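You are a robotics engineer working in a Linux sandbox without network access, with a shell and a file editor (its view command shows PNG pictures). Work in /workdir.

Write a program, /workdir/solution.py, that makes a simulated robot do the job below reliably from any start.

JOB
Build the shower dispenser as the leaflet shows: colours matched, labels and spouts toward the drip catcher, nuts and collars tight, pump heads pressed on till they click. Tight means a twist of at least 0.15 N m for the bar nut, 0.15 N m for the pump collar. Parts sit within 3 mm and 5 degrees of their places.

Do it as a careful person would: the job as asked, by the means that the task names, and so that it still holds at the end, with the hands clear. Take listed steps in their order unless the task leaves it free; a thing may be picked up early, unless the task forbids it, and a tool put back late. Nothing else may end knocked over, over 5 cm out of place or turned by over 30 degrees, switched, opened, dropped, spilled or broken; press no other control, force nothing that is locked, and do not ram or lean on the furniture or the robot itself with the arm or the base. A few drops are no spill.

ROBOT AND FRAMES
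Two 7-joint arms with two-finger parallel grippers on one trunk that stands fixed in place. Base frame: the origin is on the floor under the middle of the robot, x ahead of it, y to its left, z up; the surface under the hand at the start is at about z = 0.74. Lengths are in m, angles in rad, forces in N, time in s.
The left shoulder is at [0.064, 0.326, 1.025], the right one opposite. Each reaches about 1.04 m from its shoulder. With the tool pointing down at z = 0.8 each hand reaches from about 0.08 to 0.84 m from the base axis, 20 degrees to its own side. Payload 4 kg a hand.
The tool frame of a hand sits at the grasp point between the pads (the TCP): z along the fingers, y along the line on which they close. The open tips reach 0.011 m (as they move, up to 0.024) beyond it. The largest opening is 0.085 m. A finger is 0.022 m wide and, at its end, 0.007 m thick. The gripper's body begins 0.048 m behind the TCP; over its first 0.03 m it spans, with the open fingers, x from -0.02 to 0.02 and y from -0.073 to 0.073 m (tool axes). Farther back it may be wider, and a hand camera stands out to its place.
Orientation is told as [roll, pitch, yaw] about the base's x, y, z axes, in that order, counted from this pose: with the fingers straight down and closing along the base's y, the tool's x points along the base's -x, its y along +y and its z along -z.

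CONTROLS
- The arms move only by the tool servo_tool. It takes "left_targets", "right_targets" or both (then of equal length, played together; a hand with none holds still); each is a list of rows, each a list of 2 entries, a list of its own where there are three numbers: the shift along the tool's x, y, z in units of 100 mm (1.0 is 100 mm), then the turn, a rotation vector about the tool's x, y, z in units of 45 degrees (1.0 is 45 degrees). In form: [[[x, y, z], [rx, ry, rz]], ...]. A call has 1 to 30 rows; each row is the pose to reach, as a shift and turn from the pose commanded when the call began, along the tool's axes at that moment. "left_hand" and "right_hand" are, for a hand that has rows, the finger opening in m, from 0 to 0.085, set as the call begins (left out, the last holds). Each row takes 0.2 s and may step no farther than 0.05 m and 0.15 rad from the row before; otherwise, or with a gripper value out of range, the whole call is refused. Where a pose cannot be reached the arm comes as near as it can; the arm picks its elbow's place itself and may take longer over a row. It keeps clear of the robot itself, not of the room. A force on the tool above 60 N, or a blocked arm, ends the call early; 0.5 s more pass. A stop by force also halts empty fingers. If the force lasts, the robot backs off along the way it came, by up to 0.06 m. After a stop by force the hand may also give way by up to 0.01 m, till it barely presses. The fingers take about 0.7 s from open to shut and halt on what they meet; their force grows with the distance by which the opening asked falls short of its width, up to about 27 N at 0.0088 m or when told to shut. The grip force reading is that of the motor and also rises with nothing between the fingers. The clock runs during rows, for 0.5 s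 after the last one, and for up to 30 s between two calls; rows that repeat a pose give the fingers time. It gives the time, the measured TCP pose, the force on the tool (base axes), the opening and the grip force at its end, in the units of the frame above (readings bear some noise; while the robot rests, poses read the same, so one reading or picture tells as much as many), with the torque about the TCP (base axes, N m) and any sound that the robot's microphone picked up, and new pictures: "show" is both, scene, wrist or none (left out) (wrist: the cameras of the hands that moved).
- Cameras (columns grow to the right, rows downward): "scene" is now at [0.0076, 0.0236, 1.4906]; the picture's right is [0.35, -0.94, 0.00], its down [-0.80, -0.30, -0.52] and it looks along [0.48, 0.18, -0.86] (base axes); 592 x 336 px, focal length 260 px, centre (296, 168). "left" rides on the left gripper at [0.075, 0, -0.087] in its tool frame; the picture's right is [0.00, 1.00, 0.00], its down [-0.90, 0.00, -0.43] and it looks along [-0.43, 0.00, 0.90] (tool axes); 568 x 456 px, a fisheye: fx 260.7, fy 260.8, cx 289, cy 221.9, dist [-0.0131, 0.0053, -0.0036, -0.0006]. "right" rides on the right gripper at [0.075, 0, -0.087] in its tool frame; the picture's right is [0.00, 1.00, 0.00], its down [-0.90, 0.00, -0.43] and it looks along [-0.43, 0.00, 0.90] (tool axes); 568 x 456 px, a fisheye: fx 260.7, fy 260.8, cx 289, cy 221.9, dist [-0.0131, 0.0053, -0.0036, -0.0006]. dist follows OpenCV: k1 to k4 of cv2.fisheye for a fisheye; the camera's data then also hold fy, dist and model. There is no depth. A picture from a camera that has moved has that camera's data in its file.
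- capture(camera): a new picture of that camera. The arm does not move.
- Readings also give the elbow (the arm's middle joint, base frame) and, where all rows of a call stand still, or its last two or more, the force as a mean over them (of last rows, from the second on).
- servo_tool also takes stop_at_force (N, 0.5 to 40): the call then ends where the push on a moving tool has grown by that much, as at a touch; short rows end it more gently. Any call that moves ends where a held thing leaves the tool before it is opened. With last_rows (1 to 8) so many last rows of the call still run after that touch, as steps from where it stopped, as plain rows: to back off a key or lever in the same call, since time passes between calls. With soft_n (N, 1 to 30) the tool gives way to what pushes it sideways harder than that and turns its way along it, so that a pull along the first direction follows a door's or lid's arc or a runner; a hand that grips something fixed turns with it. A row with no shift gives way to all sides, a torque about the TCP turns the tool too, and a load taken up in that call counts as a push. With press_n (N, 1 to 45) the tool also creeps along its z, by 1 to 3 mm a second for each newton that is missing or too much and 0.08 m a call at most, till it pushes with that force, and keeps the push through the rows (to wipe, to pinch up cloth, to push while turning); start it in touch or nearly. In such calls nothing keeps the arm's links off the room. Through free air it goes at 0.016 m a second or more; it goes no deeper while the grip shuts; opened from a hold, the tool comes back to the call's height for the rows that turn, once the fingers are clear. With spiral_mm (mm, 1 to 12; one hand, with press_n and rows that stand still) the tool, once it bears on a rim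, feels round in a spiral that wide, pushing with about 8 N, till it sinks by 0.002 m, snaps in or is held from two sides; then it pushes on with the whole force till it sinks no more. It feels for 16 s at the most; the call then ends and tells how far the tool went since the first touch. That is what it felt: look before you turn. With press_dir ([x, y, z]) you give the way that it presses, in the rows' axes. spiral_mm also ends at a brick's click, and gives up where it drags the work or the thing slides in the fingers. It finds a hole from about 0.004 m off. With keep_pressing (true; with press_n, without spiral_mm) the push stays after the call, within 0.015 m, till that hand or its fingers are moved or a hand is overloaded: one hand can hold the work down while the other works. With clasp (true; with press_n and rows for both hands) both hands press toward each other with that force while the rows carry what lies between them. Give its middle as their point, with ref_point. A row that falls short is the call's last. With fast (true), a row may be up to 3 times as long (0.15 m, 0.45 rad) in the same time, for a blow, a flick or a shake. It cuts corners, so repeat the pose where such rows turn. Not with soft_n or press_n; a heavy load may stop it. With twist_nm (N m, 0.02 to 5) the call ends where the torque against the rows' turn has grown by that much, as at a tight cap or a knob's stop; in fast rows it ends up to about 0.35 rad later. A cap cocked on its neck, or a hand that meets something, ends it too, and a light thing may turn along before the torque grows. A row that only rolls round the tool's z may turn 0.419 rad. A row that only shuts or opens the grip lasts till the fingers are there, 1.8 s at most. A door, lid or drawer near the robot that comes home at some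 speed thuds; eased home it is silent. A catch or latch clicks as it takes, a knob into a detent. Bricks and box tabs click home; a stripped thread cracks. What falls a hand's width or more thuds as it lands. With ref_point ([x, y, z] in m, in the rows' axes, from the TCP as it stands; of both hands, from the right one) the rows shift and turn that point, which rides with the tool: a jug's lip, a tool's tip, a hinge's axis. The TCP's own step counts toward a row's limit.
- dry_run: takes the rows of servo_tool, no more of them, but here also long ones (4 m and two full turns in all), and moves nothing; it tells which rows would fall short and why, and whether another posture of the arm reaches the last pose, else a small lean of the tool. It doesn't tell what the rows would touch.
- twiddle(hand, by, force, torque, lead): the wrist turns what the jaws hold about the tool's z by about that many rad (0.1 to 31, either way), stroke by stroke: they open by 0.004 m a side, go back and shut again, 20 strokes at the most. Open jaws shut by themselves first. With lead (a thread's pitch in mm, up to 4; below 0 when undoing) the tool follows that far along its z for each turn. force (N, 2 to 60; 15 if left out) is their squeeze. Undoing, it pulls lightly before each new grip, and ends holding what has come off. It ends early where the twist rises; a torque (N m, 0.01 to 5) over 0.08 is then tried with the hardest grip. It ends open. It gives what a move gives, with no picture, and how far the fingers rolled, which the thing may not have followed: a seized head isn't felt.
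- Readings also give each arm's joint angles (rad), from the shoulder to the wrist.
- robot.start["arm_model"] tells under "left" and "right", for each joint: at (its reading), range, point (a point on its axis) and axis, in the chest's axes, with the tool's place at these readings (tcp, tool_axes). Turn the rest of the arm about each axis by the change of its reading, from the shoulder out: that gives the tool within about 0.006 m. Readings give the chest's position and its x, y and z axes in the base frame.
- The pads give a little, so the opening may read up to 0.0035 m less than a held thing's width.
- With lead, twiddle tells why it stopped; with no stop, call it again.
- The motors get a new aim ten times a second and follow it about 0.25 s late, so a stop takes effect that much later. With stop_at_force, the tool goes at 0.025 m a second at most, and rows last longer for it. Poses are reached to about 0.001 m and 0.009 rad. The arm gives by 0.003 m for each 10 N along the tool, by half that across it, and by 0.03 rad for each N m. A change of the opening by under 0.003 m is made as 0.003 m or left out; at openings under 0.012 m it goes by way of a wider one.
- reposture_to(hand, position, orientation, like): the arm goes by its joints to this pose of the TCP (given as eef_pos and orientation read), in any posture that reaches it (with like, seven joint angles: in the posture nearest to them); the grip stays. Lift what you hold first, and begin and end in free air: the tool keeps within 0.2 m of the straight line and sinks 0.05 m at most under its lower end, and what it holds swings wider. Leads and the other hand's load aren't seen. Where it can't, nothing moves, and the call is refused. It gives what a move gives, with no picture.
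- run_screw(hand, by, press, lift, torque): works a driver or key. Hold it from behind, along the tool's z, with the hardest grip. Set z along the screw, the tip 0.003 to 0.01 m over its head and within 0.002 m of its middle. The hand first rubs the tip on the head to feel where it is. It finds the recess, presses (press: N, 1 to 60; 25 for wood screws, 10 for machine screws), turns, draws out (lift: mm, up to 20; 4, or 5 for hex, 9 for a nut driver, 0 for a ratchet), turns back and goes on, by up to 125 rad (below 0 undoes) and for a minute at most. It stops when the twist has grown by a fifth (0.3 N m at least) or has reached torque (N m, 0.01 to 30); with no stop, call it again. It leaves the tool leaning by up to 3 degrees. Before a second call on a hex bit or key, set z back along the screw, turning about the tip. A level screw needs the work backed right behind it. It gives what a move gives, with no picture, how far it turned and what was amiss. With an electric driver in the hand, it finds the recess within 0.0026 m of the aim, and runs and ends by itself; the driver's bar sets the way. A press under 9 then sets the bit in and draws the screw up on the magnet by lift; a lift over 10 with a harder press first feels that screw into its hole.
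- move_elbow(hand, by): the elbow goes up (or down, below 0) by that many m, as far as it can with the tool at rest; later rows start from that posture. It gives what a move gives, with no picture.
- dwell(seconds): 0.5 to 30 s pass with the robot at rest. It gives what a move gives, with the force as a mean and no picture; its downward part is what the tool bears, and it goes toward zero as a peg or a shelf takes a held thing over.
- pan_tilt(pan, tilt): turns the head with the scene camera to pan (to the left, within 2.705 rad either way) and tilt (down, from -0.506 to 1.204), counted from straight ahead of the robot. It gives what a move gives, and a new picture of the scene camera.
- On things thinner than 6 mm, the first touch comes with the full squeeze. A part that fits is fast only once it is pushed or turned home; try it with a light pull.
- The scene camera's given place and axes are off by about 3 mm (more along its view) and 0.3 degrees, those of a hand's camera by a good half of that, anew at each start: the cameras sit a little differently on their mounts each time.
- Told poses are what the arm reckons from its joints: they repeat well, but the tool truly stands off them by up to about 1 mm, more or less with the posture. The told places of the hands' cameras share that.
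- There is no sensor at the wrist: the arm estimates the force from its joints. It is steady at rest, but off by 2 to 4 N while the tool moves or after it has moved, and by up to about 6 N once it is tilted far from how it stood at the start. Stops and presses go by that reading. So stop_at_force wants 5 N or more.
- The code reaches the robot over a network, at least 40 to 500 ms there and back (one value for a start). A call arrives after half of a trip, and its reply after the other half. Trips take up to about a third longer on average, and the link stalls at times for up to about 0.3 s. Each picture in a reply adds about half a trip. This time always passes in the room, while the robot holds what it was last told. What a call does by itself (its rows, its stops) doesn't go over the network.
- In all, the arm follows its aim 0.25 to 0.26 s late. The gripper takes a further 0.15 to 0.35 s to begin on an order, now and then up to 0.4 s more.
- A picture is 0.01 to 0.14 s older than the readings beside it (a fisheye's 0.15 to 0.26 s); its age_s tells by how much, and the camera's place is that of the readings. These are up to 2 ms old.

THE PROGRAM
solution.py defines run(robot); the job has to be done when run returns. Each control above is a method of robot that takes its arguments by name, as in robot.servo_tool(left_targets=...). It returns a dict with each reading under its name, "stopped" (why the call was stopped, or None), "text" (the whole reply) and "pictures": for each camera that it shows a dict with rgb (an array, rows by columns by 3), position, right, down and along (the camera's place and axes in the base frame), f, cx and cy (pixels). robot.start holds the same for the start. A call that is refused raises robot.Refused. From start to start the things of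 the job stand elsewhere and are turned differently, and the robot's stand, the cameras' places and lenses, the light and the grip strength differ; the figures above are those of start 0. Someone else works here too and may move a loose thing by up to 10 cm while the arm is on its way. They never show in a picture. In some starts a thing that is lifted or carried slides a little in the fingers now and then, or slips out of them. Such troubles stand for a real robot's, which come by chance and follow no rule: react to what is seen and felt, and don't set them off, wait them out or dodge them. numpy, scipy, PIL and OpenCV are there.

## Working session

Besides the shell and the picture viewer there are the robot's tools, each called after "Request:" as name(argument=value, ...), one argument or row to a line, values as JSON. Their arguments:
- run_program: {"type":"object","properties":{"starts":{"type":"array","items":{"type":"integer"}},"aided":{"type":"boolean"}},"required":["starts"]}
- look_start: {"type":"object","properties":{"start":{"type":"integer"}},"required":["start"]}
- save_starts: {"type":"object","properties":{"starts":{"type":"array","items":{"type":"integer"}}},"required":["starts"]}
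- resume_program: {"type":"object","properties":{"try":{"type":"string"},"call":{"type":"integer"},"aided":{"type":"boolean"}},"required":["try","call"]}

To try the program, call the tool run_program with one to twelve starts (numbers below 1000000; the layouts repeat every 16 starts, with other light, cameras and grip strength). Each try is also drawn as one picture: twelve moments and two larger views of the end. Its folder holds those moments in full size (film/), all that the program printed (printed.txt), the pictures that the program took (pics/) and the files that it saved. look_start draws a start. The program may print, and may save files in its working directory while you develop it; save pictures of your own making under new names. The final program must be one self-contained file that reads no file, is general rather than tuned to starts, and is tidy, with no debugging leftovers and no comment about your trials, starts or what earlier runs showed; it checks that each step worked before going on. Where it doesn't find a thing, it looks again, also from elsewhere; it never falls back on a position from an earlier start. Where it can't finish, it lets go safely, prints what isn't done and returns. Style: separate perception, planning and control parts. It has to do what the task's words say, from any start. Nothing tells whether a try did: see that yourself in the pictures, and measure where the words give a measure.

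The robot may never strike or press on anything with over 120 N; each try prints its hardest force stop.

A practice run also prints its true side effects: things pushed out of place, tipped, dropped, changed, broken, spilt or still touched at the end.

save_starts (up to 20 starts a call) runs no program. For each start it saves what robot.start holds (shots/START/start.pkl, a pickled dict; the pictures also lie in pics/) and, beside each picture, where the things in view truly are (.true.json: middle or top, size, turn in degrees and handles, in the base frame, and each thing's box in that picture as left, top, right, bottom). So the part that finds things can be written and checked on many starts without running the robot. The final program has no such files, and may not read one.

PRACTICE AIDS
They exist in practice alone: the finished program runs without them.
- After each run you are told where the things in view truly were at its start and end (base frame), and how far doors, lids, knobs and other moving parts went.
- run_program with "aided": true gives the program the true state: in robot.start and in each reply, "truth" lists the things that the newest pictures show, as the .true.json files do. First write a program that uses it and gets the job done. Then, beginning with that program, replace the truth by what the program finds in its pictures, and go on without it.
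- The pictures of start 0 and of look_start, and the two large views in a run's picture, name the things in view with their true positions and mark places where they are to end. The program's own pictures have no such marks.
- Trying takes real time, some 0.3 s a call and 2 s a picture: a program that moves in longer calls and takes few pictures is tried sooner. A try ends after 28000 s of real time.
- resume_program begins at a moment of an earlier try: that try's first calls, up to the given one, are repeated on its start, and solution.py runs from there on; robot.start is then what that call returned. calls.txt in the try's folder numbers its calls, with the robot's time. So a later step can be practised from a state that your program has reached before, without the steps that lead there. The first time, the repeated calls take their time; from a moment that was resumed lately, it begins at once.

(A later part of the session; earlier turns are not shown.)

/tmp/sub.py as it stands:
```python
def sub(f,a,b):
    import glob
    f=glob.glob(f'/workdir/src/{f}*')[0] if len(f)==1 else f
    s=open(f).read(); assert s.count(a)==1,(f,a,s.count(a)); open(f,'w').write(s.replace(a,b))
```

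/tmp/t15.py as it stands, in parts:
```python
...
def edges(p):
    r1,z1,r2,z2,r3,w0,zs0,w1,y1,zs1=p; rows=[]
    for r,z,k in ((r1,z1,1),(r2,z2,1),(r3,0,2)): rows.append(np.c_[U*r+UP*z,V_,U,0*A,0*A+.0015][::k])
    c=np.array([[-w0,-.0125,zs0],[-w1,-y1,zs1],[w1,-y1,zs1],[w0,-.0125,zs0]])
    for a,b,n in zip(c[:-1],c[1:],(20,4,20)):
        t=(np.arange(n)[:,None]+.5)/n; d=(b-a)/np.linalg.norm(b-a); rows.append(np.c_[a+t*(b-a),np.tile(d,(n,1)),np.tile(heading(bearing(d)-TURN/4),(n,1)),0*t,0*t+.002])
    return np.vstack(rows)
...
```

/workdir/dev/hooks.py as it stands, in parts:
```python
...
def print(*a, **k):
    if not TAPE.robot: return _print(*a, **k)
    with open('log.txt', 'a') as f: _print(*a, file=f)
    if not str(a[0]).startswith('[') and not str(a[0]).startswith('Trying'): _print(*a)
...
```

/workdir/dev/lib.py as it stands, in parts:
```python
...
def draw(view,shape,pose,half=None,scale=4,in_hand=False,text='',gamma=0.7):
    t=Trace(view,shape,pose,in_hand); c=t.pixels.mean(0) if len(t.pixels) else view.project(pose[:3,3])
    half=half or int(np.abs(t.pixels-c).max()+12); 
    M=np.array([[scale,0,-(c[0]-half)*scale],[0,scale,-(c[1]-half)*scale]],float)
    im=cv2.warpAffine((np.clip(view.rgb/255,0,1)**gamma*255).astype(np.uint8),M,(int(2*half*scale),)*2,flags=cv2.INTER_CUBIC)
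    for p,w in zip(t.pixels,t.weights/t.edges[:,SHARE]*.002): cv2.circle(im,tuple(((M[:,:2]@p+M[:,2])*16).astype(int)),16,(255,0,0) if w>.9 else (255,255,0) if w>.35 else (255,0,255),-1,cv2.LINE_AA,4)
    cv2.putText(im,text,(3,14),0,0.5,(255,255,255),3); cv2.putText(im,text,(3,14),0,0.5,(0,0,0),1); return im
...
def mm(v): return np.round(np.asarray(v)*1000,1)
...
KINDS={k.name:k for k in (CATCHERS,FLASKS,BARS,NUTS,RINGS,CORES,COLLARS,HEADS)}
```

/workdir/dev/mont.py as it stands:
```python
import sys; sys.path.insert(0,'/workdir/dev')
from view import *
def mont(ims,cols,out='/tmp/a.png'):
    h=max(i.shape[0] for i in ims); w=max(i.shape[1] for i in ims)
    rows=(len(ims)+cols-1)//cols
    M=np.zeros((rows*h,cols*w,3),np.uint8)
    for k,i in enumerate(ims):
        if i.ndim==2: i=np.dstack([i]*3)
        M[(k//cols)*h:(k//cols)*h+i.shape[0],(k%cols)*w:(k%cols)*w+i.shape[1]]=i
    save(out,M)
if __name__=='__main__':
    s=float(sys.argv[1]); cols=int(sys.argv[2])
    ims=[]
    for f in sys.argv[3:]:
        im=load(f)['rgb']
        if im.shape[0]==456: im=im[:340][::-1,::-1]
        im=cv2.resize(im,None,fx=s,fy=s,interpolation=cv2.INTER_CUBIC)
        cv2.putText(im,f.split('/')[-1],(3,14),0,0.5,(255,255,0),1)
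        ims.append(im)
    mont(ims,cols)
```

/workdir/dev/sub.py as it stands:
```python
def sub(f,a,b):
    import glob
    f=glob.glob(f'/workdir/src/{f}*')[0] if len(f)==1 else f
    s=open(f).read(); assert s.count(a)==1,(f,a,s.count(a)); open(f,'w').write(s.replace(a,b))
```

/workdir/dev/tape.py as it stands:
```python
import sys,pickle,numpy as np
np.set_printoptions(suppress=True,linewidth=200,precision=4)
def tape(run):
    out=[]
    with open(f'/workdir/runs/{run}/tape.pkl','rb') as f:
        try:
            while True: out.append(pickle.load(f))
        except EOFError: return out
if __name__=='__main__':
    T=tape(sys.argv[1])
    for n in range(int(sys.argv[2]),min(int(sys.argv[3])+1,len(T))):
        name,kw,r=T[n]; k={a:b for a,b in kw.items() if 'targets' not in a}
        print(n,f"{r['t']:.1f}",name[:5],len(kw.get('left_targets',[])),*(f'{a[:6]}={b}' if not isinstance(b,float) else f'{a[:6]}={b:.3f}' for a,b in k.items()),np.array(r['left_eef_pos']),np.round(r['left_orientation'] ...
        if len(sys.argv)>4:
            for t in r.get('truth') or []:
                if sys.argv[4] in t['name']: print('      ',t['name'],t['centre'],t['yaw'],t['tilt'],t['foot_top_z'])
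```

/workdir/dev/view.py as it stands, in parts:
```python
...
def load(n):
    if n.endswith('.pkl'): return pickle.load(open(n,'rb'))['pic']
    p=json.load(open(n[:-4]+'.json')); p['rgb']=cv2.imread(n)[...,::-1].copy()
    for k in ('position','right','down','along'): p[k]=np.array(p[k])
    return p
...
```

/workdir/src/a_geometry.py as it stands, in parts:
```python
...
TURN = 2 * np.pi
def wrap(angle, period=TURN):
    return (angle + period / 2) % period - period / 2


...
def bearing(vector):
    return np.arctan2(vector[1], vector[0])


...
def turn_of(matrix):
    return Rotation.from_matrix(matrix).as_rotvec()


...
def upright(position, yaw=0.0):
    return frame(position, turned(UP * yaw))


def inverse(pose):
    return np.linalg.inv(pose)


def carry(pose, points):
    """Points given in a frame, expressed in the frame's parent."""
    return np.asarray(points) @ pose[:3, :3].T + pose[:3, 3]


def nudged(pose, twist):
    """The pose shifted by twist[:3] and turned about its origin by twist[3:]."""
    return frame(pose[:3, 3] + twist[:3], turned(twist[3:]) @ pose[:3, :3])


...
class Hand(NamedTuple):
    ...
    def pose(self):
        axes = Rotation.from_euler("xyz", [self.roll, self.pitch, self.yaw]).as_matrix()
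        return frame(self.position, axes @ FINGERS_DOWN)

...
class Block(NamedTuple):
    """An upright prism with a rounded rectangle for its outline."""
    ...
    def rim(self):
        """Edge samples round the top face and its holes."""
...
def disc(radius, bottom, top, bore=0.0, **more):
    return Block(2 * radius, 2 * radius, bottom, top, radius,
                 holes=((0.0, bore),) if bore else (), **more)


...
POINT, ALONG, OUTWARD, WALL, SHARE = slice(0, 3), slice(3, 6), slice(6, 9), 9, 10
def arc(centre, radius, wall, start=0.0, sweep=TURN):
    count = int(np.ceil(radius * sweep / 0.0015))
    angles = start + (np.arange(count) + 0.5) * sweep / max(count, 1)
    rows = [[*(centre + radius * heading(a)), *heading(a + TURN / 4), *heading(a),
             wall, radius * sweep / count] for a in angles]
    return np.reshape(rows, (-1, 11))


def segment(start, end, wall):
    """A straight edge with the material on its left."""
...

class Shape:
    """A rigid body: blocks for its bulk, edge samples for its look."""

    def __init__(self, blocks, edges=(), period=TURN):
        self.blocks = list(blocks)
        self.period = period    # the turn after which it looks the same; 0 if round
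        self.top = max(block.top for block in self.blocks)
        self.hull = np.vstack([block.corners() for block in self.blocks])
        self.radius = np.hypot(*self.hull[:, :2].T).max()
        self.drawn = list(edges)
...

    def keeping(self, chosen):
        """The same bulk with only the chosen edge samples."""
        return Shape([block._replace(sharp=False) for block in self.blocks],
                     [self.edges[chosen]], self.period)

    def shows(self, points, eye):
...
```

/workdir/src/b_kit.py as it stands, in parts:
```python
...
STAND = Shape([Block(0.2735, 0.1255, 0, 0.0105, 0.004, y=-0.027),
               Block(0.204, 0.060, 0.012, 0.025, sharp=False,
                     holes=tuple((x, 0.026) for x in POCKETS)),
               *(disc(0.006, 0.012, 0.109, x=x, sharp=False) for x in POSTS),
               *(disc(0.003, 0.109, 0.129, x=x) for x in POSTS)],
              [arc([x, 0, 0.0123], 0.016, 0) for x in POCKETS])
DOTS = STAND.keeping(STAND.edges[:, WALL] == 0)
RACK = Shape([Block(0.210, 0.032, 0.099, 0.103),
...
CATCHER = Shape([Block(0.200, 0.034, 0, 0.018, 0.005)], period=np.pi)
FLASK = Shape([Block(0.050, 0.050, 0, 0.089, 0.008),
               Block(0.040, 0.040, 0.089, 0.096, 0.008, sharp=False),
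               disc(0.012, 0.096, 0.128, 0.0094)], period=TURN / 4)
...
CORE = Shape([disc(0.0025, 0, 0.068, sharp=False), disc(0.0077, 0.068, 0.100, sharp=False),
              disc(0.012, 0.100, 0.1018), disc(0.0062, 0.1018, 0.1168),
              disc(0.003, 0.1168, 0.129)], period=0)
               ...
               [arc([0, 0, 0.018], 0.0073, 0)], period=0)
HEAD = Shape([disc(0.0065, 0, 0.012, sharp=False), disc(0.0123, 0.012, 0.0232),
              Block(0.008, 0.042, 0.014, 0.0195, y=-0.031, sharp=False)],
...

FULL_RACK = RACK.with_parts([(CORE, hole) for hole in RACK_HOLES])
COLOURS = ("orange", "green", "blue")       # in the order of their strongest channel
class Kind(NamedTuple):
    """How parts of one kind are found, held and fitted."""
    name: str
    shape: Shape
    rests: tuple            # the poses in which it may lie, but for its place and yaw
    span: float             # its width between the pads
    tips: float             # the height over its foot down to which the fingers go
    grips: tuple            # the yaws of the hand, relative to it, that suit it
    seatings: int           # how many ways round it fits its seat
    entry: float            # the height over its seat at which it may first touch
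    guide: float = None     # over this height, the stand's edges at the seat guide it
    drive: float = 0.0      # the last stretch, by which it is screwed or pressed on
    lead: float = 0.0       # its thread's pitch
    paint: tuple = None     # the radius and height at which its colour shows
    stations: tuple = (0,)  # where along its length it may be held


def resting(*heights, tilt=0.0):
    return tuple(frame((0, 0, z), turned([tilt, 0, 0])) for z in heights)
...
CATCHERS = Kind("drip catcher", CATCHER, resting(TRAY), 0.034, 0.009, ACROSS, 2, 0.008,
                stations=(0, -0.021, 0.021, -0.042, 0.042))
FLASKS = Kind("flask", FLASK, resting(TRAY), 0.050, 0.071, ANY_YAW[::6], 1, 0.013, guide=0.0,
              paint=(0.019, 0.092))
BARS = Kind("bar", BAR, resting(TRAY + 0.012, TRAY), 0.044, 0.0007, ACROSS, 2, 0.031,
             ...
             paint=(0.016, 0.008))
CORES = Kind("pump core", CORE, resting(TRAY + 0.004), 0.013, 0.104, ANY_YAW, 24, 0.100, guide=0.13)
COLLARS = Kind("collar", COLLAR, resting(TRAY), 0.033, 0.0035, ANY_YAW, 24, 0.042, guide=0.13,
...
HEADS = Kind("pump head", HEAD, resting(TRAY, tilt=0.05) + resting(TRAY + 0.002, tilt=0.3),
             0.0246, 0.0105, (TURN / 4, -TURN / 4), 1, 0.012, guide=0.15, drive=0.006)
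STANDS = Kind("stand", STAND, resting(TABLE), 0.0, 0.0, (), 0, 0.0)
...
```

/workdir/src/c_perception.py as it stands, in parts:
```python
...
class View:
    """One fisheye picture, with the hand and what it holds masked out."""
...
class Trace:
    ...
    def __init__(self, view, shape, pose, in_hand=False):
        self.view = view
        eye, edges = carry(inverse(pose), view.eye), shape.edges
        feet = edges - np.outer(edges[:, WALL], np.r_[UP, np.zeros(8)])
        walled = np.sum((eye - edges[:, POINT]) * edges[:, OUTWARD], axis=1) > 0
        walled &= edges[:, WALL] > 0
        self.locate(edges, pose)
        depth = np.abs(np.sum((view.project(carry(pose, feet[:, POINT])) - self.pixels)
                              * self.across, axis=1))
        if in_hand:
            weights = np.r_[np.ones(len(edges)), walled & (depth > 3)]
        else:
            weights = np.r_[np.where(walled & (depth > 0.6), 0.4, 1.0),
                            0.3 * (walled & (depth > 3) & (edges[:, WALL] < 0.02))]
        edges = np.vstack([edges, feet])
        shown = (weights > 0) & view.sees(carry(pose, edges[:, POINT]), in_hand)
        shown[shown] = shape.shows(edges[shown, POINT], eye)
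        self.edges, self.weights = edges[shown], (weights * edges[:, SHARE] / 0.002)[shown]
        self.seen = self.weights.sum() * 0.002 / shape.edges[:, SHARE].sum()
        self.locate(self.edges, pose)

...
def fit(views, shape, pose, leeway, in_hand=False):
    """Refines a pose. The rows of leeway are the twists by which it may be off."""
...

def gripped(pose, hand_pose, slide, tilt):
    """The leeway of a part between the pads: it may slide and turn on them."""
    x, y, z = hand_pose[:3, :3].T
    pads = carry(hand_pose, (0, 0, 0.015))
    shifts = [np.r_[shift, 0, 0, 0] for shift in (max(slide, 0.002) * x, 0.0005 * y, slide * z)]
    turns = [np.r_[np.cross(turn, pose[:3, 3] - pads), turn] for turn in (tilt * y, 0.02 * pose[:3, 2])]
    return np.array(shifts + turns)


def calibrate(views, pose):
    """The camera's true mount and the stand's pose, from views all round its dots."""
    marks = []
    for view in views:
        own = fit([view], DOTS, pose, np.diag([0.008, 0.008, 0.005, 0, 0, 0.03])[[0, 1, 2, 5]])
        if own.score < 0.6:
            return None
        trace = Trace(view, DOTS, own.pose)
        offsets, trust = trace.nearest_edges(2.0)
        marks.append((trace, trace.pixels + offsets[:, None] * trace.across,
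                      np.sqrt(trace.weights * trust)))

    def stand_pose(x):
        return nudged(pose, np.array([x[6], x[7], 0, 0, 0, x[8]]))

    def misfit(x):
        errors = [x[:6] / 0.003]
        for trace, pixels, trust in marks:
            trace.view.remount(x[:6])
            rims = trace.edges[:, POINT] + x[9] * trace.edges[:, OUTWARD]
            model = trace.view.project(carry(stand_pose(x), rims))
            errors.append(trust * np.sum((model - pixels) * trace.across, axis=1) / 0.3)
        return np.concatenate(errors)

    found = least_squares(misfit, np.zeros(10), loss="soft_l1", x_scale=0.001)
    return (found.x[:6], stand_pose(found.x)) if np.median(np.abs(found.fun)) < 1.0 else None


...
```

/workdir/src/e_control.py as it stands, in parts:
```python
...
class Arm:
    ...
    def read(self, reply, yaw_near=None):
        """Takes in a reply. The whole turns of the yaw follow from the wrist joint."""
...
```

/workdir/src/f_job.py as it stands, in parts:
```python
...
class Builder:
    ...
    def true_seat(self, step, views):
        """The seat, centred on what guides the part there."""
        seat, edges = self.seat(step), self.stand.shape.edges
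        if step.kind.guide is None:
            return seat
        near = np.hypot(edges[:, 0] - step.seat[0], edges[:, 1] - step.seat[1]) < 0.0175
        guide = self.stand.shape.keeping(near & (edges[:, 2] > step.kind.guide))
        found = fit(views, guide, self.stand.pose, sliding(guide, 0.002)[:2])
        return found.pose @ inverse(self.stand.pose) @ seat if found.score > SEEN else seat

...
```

View /tmp/a.png

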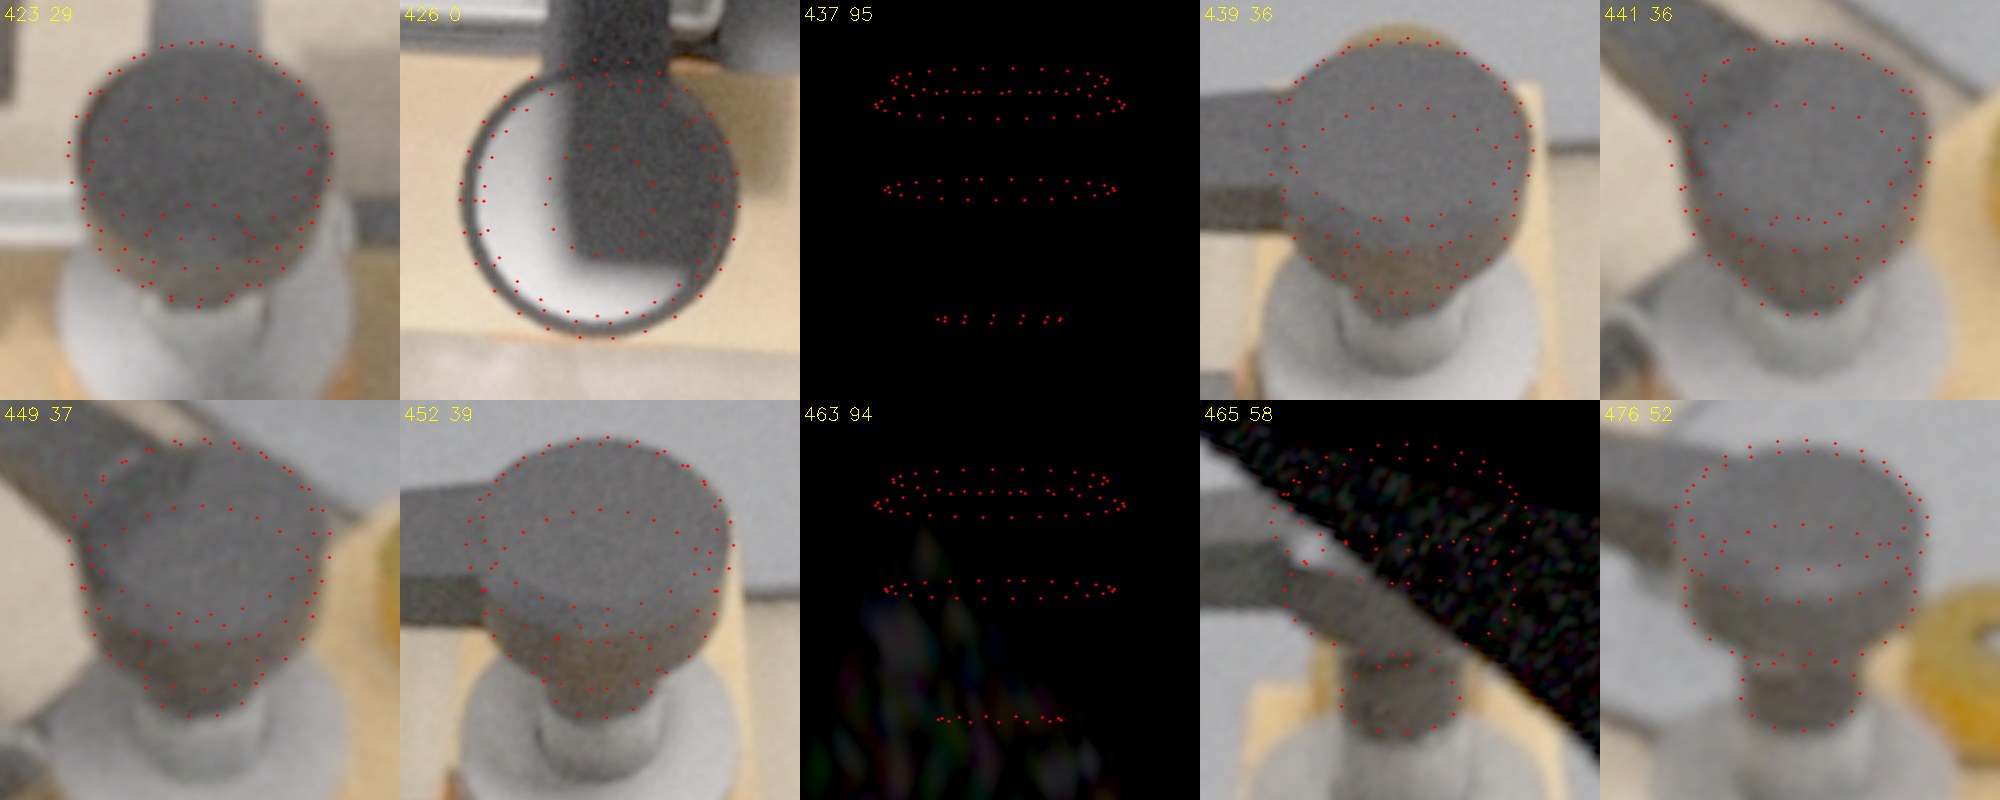

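```bash
cd /workdir; dev/py - <<'E'
from sub import sub
s=open('/workdir/src/b_kit.py').read(); a=s.index("HEAD = Shape("); b=s.index("FULL_RACK")
s=s[:a]+'''HEAD = Shape([disc(0.006, 0, 0.0125, sharp=False), disc(0.0114, 0.0125, 0.021, sharp=False),
              disc(0.0121, 0.021, 0.023), Block(0.008, 0.042, 0.014, 0.0195, y=-0.031, sharp=False)],
             [arc([0, 0, 0], 0.006, 0), arc([0, 0, 0.0125], 0.0114, 0),
              segment([-0.0058, -0.0125, 0.0205], [-0.0039, -0.0520, 0.0200], 0.006),
              segment([-0.0039, -0.0520, 0.0200], [0.0039, -0.0520, 0.0200], 0.006),
              segment([0.0039, -0.0520, 0.0200], [0.0058, -0.0125, 0.0205], 0.006)])

'''+s[b:]
open('/workdir/src/b_kit.py','w').write(s)
sub('c',"""        if in_hand:
            weights = np.r_[np.ones(len(edges)), walled & (depth > 3)]
        else:
            weights = np.r_[np.where(walled & (depth > 0.6), 0.4, 1.0),
                            0.3 * (walled & (depth > 3) & (edges[:, WALL] < 0.02))]
""","""        weights = np.r_[np.where(walled & (depth > 0.6), 0.4, 1.0),
                        walled * (depth > 3) * (1.0 if in_hand else 0.3 * (edges[:, WALL] < 0.02))]
""")
sub('c',"""    turns = [np.r_[np.cross(turn, pose[:3, 3] - pads), turn] for turn in (tilt * y, 0.02 * pose[:3, 2])]
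""","""    turns = [np.r_[np.cross(turn, pose[:3, 3] - pads), turn] for turn in (tilt * y, play * x, play * z)]
""")
sub('c',"def gripped(pose, hand_pose, slide, tilt):","def gripped(pose, hand_pose, slide, tilt, play):")
sub('c',"max(slide, 0.002) * x","slide * x")
E
cat > /tmp/t17.py <<'E'
from lib import *
D=pickle.load(open('dev/inhand.pkl','rb'))
def vw(d): return View(dict(d['pic'],rgb=cv2.imdecode(d['pic']['png'],1)),d['mount'],d['h'],d['w'])
for name,kind in KINDS.items():
    R=[]
    for d in D:
        if d['kind']!=name or d['tag']!='grip': continue
        v=vw(d); pose=d['h']@d['in_tool']; A=d['h'][:3,:3].T; play=.05 if kind is HEADS else .003; row=[]
        for sl,ti in ((.0005,.03 if kind is HEADS else .003),(.009,.15)):
            f=fit([v],kind.shape,pose,gripped(pose,v.hand_pose,sl,ti,play),True)
            row+=[f.score*10,*mm(A@(f.pose[:3,3]-pose[:3,3])),np.degrees(A@turn_of(f.pose[:3,:3]@pose[:3,:3].T))[1]]
        R.append(row)
        if kind is HEADS or row[5]-row[0]>.5 : print('   ',name,d['s'],d['n'],np.round(row,1))
    R=np.array(R); print(name,len(R),'median',np.median(R,0).round(1),'mad',(1.5*np.median(np.abs(R-np.median(R,0)),0)).round(1))
E
dev/py /tmp/t17.py
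```

```text
    drip catcher 32 38 [ 7.8 -0.7 -0.1  0.2 -0.   8.9 -2.  -0.1  0.1 -0.2]
drip catcher 8 median [ 8.5 -0.  -0.1  0.2 -0.   8.6 -2.2 -0.1  3.8 -0.4] mad [0.6 1.  1.2 0.1 0.1 0.3 3.1 0.8 5.4 1. ]
    flask 33 64 [ 5.8  0.7 -0.4 -0.   0.1  7.2  1.2 -0.7 -0.6  2.5]
    flask 33 97 [ 5.7  0.3 -0.9 -0.1  0.   6.7  0.5 -1.  -0.1  2.2]
    flask 35 100 [ 4.6 -0.1 -0.2 -0.1  0.   5.2  0.4 -0.1 -1.9 -0. ]
    flask 37 91 [ 3.1  0.4  0.3 -0.1  0.   4.6 12.8 -0.2 -7.6  4.3]
    flask 37 123 [ 3.5  0.8  0.9 -0.4  0.1  4.5 11.4  0.1 -6.7  3.7]
    flask 38 64 [ 5.8  0.2 -0.3 -0.5  0.1  6.9  0.6  0.7 -1.1  2. ]
    flask 38 106 [ 5.4 -0.4 -0.1 -0.5  0.   6.   0.2  0.2 -2.6 -0.4]
    flask 38 130 [ 4.8 -1.1 -0.2 -0.1 -0.1  5.6 -0.9  0.9  0.4  3.3]
    flask 40 62 [ 4.7 -0.9  0.2  0.3 -0.3  5.6 -0.7  0.1 -0.5  1.4]
    flask 40 95 [ 3.8 -1.2  0.3  0.2 -0.3  4.4 11.9 -0.2 -3.7  7.3]
    flask 40 137 [ 3.7 -0.3  0.2  0.  -0.1  4.6 -1.1  0.3 -0.5  2.9]
flask 21 median [ 4.8 -0.3  0.1  0.   0.   5.   0.3  0.1 -1.1  1.4] mad [0.8 0.9 0.6 0.2 0.2 0.8 1.5 0.3 1.9 2.2]
bar 5 median [ 8.1  0.2  0.6  0.1 -0.3  8.1  0.2  0.6  0.2 -0.5] mad [0.2 1.5 0.5 0.2 0.1 0.2 1.5 0.5 0.3 0.2]
nut 10 median [ 6.8 -0.   0.4  0.   0.   6.8 -0.6  0.4  0.3 -0.1] mad [0.6 0.4 0.6 0.2 0.  0.5 0.7 0.6 0.5 0.6]
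    ring 40 253 [ 2.7  0.8  0.4  0.3 -0.   7.3 -0.5  0.5 -5.5 -0.1]
ring 14 median [ 7.2  0.2  0.4 -0.4 -0.   7.2  0.2  0.4 -0.4 -0.2] mad [0.3 0.5 0.4 0.4 0.  0.3 0.5 0.5 0.6 0.5]
    pump core 37 288 [ 3.7  0.1  0.2  0.1 -0.   4.4 -0.3  0.1 -4.8 -1.7]
    pump core 37 308 [ 3.9  0.1  0.1 -0.1  0.   4.8  0.1  0.1 -6.7 -2. ]
    pump core 38 329 [ 4.2 -0.1  0.1 -0.1  0.   4.9  4.2  0.4 -4.6  0.4]
pump core 12 median [ 6.8  0.1  0.1  0.1 -0.   6.6 -0.2  0.1 -0.4 -0.9] mad [0.7 0.3 0.2 0.3 0.  0.9 1.4 0.4 1.8 1.2]
collar 12 median [ 5.1  0.3  0.4 -0.4 -0.   5.1  0.4  0.4 -0.7 -0.5] mad [1.1 0.4 0.2 0.2 0.  1.1 0.4 0.2 0.4 0.7]
    pump head 33 401 [ 7.9  0.4  0.1  0.1 -2.3  7.9  1.1  0.3 -0.7 -2.1]
    pump head 33 423 [ 8.3  0.2  0.4  0.3 -2.8  8.4  0.4  0.5  0.1 -2.9]
    pump head 33 457 [ 8.1  0.4  0.2  0.2 -1.3  8.1  0.7  0.3 -0.  -1.3]
    pump head 37 425 [ 7.2  1.  -0.6  0.2 -0.9  7.2  2.2 -0.8 -1.1 -0.2]
    pump head 37 451 [ 7.4  0.8 -1.2  0.2 -2.1  7.5  1.9 -1.5 -1.1 -1.5]
    pump head 37 478 [ 7.9  0.2 -0.4 -0.1 -2.8  7.9  2.1 -0.7 -2.  -1.6]
    pump head 38 436 [ 3.4 -0.1 -0.6  0.3 -2.3  7.7 -3.4  0.2 -2.  -4.4]
    pump head 39 415 [ 6.7  0.1  0.3 -0.6  0.9  6.7  0.7  0.4 -1.3  1.3]
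    pump head 39 441 [ 4.8 -0.1 -0.1 -0.1 -1.9  4.8  0.4 -0.1 -0.7 -1.8]
    pump head 39 467 [ 2.8  0.6 -1.7  0.2  0.5  4.8 -0.2  0.2 -4.1  1.5]
pump head 10 median [ 7.3  0.3 -0.2  0.2 -2.   7.6  0.7  0.2 -1.1 -1.6] mad [1.1 0.4 0.6 0.1 1.1 0.7 1.  0.4 1.  1.4]
```

```bash
cd /workdir; cat > /tmp/t14.py <<'E'
from lib import *
import mont
D=pickle.load(open('dev/inhand.pkl','rb')); ims=[]
def vw(d): return View(dict(d['pic'],rgb=cv2.imdecode(d['pic']['png'],1)),d['mount'],d['h'],d['w'])
for a in sys.argv[1:]:
    s,n=map(int,a.split(':')); d=[d for d in D if (d['s'],d['n'])==(s,n)][0]
    v=vw(d); ims.append(cv2.resize(draw(v,KINDS[d['kind']].shape,d['h']@d['in_tool'],in_hand=True,scale=4,text=f"{d['s']} {d['n']}",gamma=.6),(660,660),interpolation=cv2.INTER_AREA))
mont.mont(ims,3)
E
dev/py /tmp/t14.py 33:64 37:91 40:95 37:308 38:329 32:38
```

```text
(no output)
```

View /tmp/a.png

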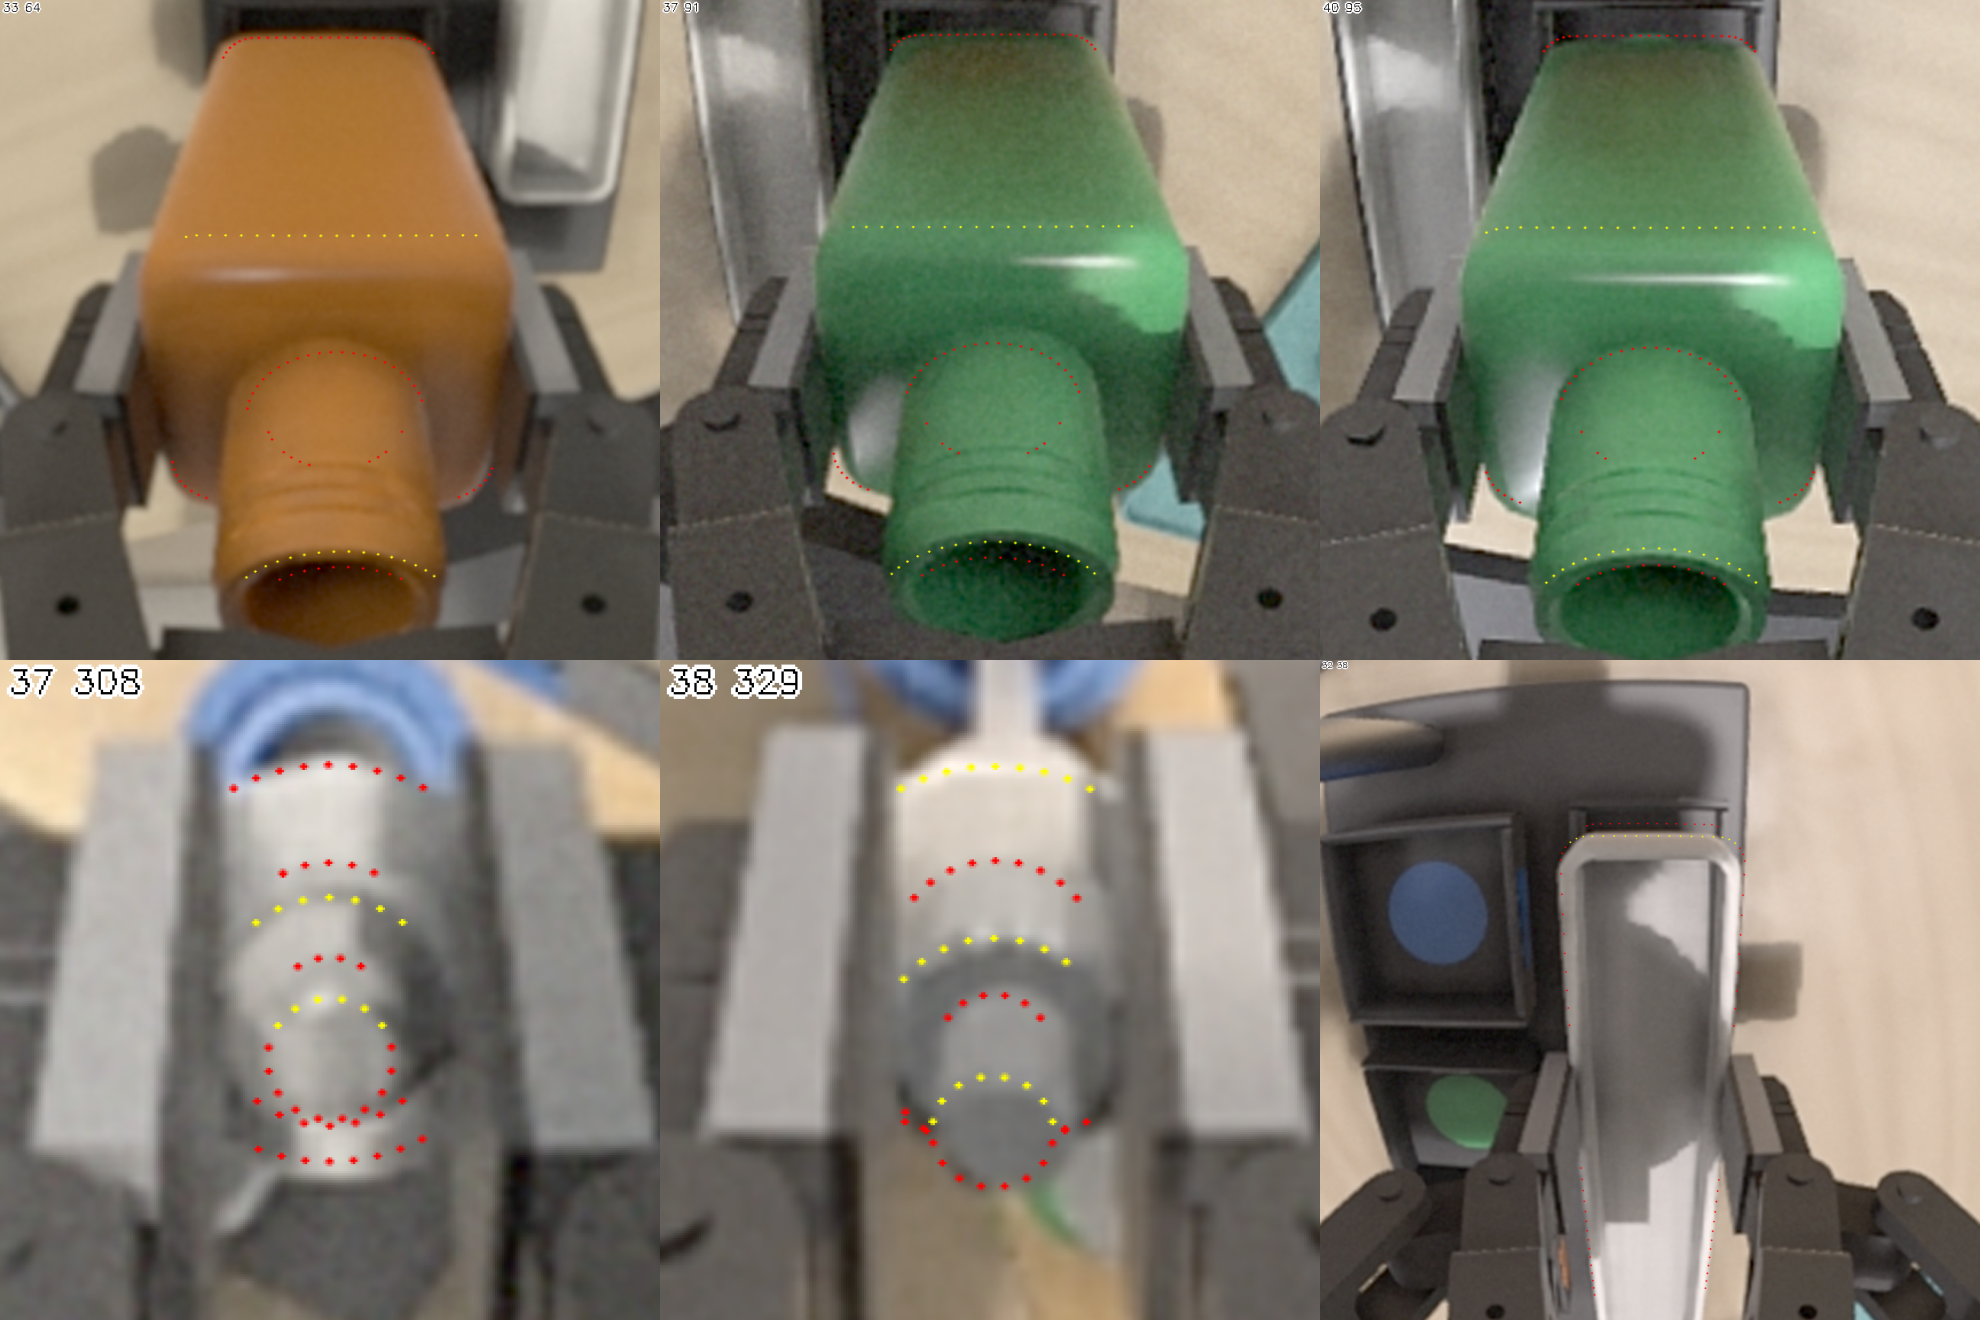

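```bash
cd /workdir; dev/py - <<'E'
from sub import sub
sub('a','''    def keeping(self, chosen):
        """The same bulk with only the chosen edge samples."""
        return Shape([block._replace(sharp=False) for block in self.blocks],
                     [self.edges[chosen]], self.period)
''','''    def showing(self, *edges):
        """The same bulk with other edge samples."""
        return Shape([block._replace(sharp=False) for block in self.blocks], edges, self.period)
''')
sub('a','''class Shape:
''','''def flanks(x, y, bottom, top):
    """The two upright edges of an outline seen from the side of +x."""
    return np.vstack([segment([x, side * y, bottom], [x, side * y, top], 0) for side in (-1, 1)])


class Shape:
''')
sub('b',"DOTS = STAND.keeping(STAND.edges[:, WALL] == 0)","DOTS = STAND.showing(*STAND.drawn)")
sub('f',"self.stand.shape.keeping(near & (edges[:, 2] > step.kind.guide))","self.stand.shape.showing(edges[near & (edges[:, 2] > step.kind.guide)])")
sub('b',"FULL_RACK = ","""# How parts look to the camera of the hand that holds them, from the side of +x.
HELD_CATCHER = CATCHER.showing(Block(0.200, 0.034, 0.018, 0.018, 0.005).rim())
HELD_FLASK = FLASK.showing(Block(0.050, 0.050, 0, 0, 0.008).rim(), flanks(0.0203, 0.0243, 0.006, 0.08),
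                           disc(0.012, 0.128, 0.128, 0.0094).rim(), flanks(0.002, 0.012, 0.108, 0.126),
                           *(arc([-0.017, y, 0.090], 0.008, 0, start, TURN / 4)
                             for y, start in ((0.017, TURN / 4), (-0.017, TURN / 2))))
HELD_CORE = CORE.showing(CORE.edges, flanks(0, 0.0025, 0, 0.068), arc([0, 0, 0], 0.0025, 0),
                         flanks(0.001, 0.0077, 0.070, 0.100), arc([0, 0, 0.068], 0.0077, 0))

FULL_RACK = """)
sub('b',"""    stations: tuple = (0,)  # where along its length it may be held
""","""    stations: tuple = (0,)  # where along its length it may be held
    held: Shape = None      # its look in the hand, where that differs
    play: float = 0.003     # how far it may turn as the pads close on it
""")
sub('b',"stations=(0, -0.021, 0.021, -0.042, 0.042))","stations=(0, -0.021, 0.021, -0.042, 0.042), held=HELD_CATCHER)")
sub('b',"paint=(0.019, 0.092))","paint=(0.019, 0.092), held=HELD_FLASK)")
sub('b',"0.100, guide=0.13)","0.100, guide=0.13,\n             held=HELD_CORE)")
sub('b',"guide=0.15, drive=0.006)","guide=0.15, drive=0.006, play=0.04)")
sub('c','''def calibrate(views, pose):''','''def grip_seen(view, kind, pose):
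    """The pose of a held part that was at this pose unless it has slid."""
    shape, hand = kind.held or kind.shape, view.hand_pose
    toward = bearing(carry(inverse(pose), view.eye))
    facing = upright((0, 0, 0), toward - wrap(toward, shape.period) if shape.period else toward)
    pose = pose @ facing
    firm = fit([view], shape, pose, gripped(pose, hand, 0.0005, kind.play, kind.play), in_hand=True)
    steps = gripped(pose, hand, 0.006, 0.09, 0)[[0, 2, 3]]
    slid = []
    for counts in product((-1, 0, 1), repeat=3):
        start = nudged(pose, counts @ steps)
        found = fit([view], shape, start, gripped(start, hand, 0.0035, 0.05, kind.play), in_hand=True)
        moved = carry(inverse(pose) @ found.pose, [(0, 0, 0), (0, 0, shape.top)]) - [(0, 0, 0), (0, 0, shape.top)]
        slid.append((found.score * min(found.seen / max(firm.seen, 0.01) + 0.2, 1) - 5 * np.abs(moved).max(), found))
    merit, found = max(slid, key=lambda option: option[0])
    best = found if merit > firm.score + 0.06 else firm
    return best._replace(pose=best.pose @ inverse(facing))


def calibrate(views, pose):''')
E
cat > /tmp/t17.py <<'E'
from lib import *
D=pickle.load(open('dev/inhand.pkl','rb')); rng=np.random.default_rng(0)
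def vw(d): return View(dict(d['pic'],rgb=cv2.imdecode(d['pic']['png'],1)),d['mount'],d['h'],d['w'])
for name,kind in KINDS.items():
    if len(sys.argv)>1 and name not in sys.argv[1].split(','): continue
    R=[]; t0=time.time()
    for d in D:
        if d['kind']!=name or d['tag']!='grip' or (d['s'],d['n']) in ((40,38),(40,253),(38,436),(39,467)): continue
        v=vw(d); pose=d['h']@d['in_tool']; A=d['h'][:3,:3].T; row=[]
        for k in range(2):
            a=rng.uniform(0,TURN); r=rng.uniform(.003,.009)*k; st=nudged(pose,np.array([r*np.cos(a),0,r*np.sin(a),rng.uniform(-.1,.1)*k,0,0])@gripped(pose,d['h'],1,1,0))
            f=grip_seen(v,kind,st)
            row+=[f.score*10,*mm(A@(f.pose[:3,3]-pose[:3,3])),np.degrees(A@turn_of(f.pose[:3,:3]@pose[:3,:3].T))[1]]
        R.append(row)
        if max(abs(row[1]),abs(row[6]))>2.2 or max(abs(row[3]),abs(row[8]))>3: print('   ',name,d['s'],d['n'],np.round(row,1))
    R=np.array(R); print(name,len(R),'median',np.median(R,0).round(1),'sd',R.std(0).round(1),round((time.time()-t0)/len(R)/2,1))
E
dev/py /tmp/t17.py
```

```text
    drip catcher 33 39 [ 8.6 -0.  -1.5 -0.2 -0.1  8.3  0.4  0.3  8.6  0.1]
    drip catcher 34 38 [ 8.4  1.2 -1.6  0.5 -0.   8.2  2.7 -0.1  9.5  0.5]
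    drip catcher 37 38 [ 8.5  0.7  1.   1.2 -0.1  8.5 -6.6 -0.4  9.4 -1.3]
    drip catcher 38 39 [ 9.  -2.7 -0.7  7.9 -0.1  8.5  4.3  0.6  0.  -0.1]
    drip catcher 39 39 [ 8.4  0.3  0.9  0.1 -0.   8.7 -2.3  0.9  0.1  0. ]
drip catcher 7 median [ 8.6  0.3 -0.1  0.2 -0.1  8.5  0.4 -0.1  0.3  0. ] sd [0.3 1.2 1.  2.7 0.1 0.3 3.3 0.4 4.5 0.6] 0.3
    flask 39 121 [ 6.5 -1.  -1.3  0.4 -0.1  6.5  0.1 -1.  -3.6  1.1]
    flask 40 62 [ 7.3 -1.   0.   0.1 -0.   7.1  0.4  0.  -4.1  2.2]
flask 21 median [ 6.7 -0.4  0.2 -0.1 -0.   6.8  0.1  0.1 -0.4  0.1] sd [0.8 0.8 0.8 0.4 0.1 0.7 0.9 0.9 1.5 0.8] 0.4
bar 5 median [ 8.1  0.2  0.6  0.1 -0.3  8.1  0.2  0.6  0.2 -0.5] sd [0.2 1.  0.6 0.3 0.1 0.2 1.  0.6 0.3 0.2] 0.5
nut 10 median [ 6.9 -0.   0.4  0.   0.   6.9  0.1  0.4 -0.   0.1] sd [0.8 0.3 0.7 0.2 0.  0.8 0.7 0.7 0.6 1.1] 0.2
ring 13 median [ 7.2  0.1  0.3 -0.4 -0.   7.2  0.5  0.3 -0.3 -0.4] sd [0.3 0.5 0.8 0.4 0.  0.3 0.9 0.8 1.  0.5] 0.3
    pump core 33 278 [ 7.3  0.5 -1.8  0.2 -0.   8.  -3.3 -1.6 -3.6 -3.2]
    pump core 37 271 [ 7.   0.5  0.5  0.2  0.1  7.5 -2.5  0.6 -4.7 -3. ]
    pump core 37 288 [ 5.7  0.1 -0.5  0.   0.   5.8 -0.9 -0.4 -3.6 -1.6]
    pump core 37 308 [ 5.3 -0.1  0.1 -5.7 -1.7  5.3 -0.2  0.1 -6.  -1.9]
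    pump core 38 289 [ 7.8 -5.5 -0.1 -7.  -5.2  7.8 -5.8 -0.1 -6.6 -5.2]
    pump core 38 310 [ 7.9 -1.8  0.3 -5.2 -2.7  7.8 -2.5  0.3 -3.1 -2.3]
    pump core 38 329 [ 5.9 -0.4  0.5 -0.3 -0.   5.8 -4.5  0.3  6.7  0.1]
    pump core 39 264 [ 4.3 -5.5 -0.3 -3.4 -3.6  4.5 -6.8 -0.3 -5.3 -4.9]
    pump core 39 299 [ 7.7 -4.7 -0.5 -4.4 -3.7  7.3 -0.1 -0.7 -1.1 -0.3]
pump core 12 median [ 7.  -0.  -0.2 -0.4 -0.4  7.2 -1.7 -0.2 -3.4 -1.7] sd [1.1 2.3 0.6 2.6 1.8 1.1 2.4 0.6 3.5 1.7] 0.3
collar 12 median [ 5.1  0.3  0.4 -0.4 -0.   5.3  0.4  0.4 -0.6 -0.9] sd [0.7 0.5 0.7 0.3 0.  0.7 0.8 0.7 0.3 3.1] 0.3
    pump head 37 478 [ 7.9  0.2 -0.4 -0.1 -2.9  7.9  2.3 -0.5 -2.2 -1.5]
pump head 8 median [ 7.6  0.3 -0.   0.2 -2.1  7.8  1.   0.  -0.8 -1.5] sd [1.  0.4 0.5 0.3 1.2 1.1 0.7 0.6 0.7 1.2] 0.3
```

```bash
cd /workdir; cat > /tmp/t14.py <<'E'
from lib import *
import mont
D=pickle.load(open('dev/inhand.pkl','rb')); ims=[]
def vw(d): return View(dict(d['pic'],rgb=cv2.imdecode(d['pic']['png'],1)),d['mount'],d['h'],d['w'])
for a in sys.argv[1:]:
    s,n=map(int,a.split(':')); d=[d for d in D if (d['s'],d['n'])==(s,n)][0]; kind=KINDS[d['kind']]; shape=kind.held or kind.shape
    v=vw(d); pose=d['h']@d['in_tool']; toward=bearing(carry(inverse(pose),v.eye)); pose=pose@upright((0,0,0), toward - wrap(toward, shape.period) if shape.period else toward)
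    im=draw(v,shape,pose,in_hand=True,scale=6,text=f"{d['s']} {d['n']}",gamma=.8); h=len(im); im=im[:,h//3:2*h//3]
    ims.append(cv2.resize(im,(300,900),interpolation=cv2.INTER_AREA))
mont.mont(ims,7)
E
dev/py /tmp/t14.py 38:289 39:299 37:271 33:278 39:264 38:39 37:38
```

```text
(no output)
```

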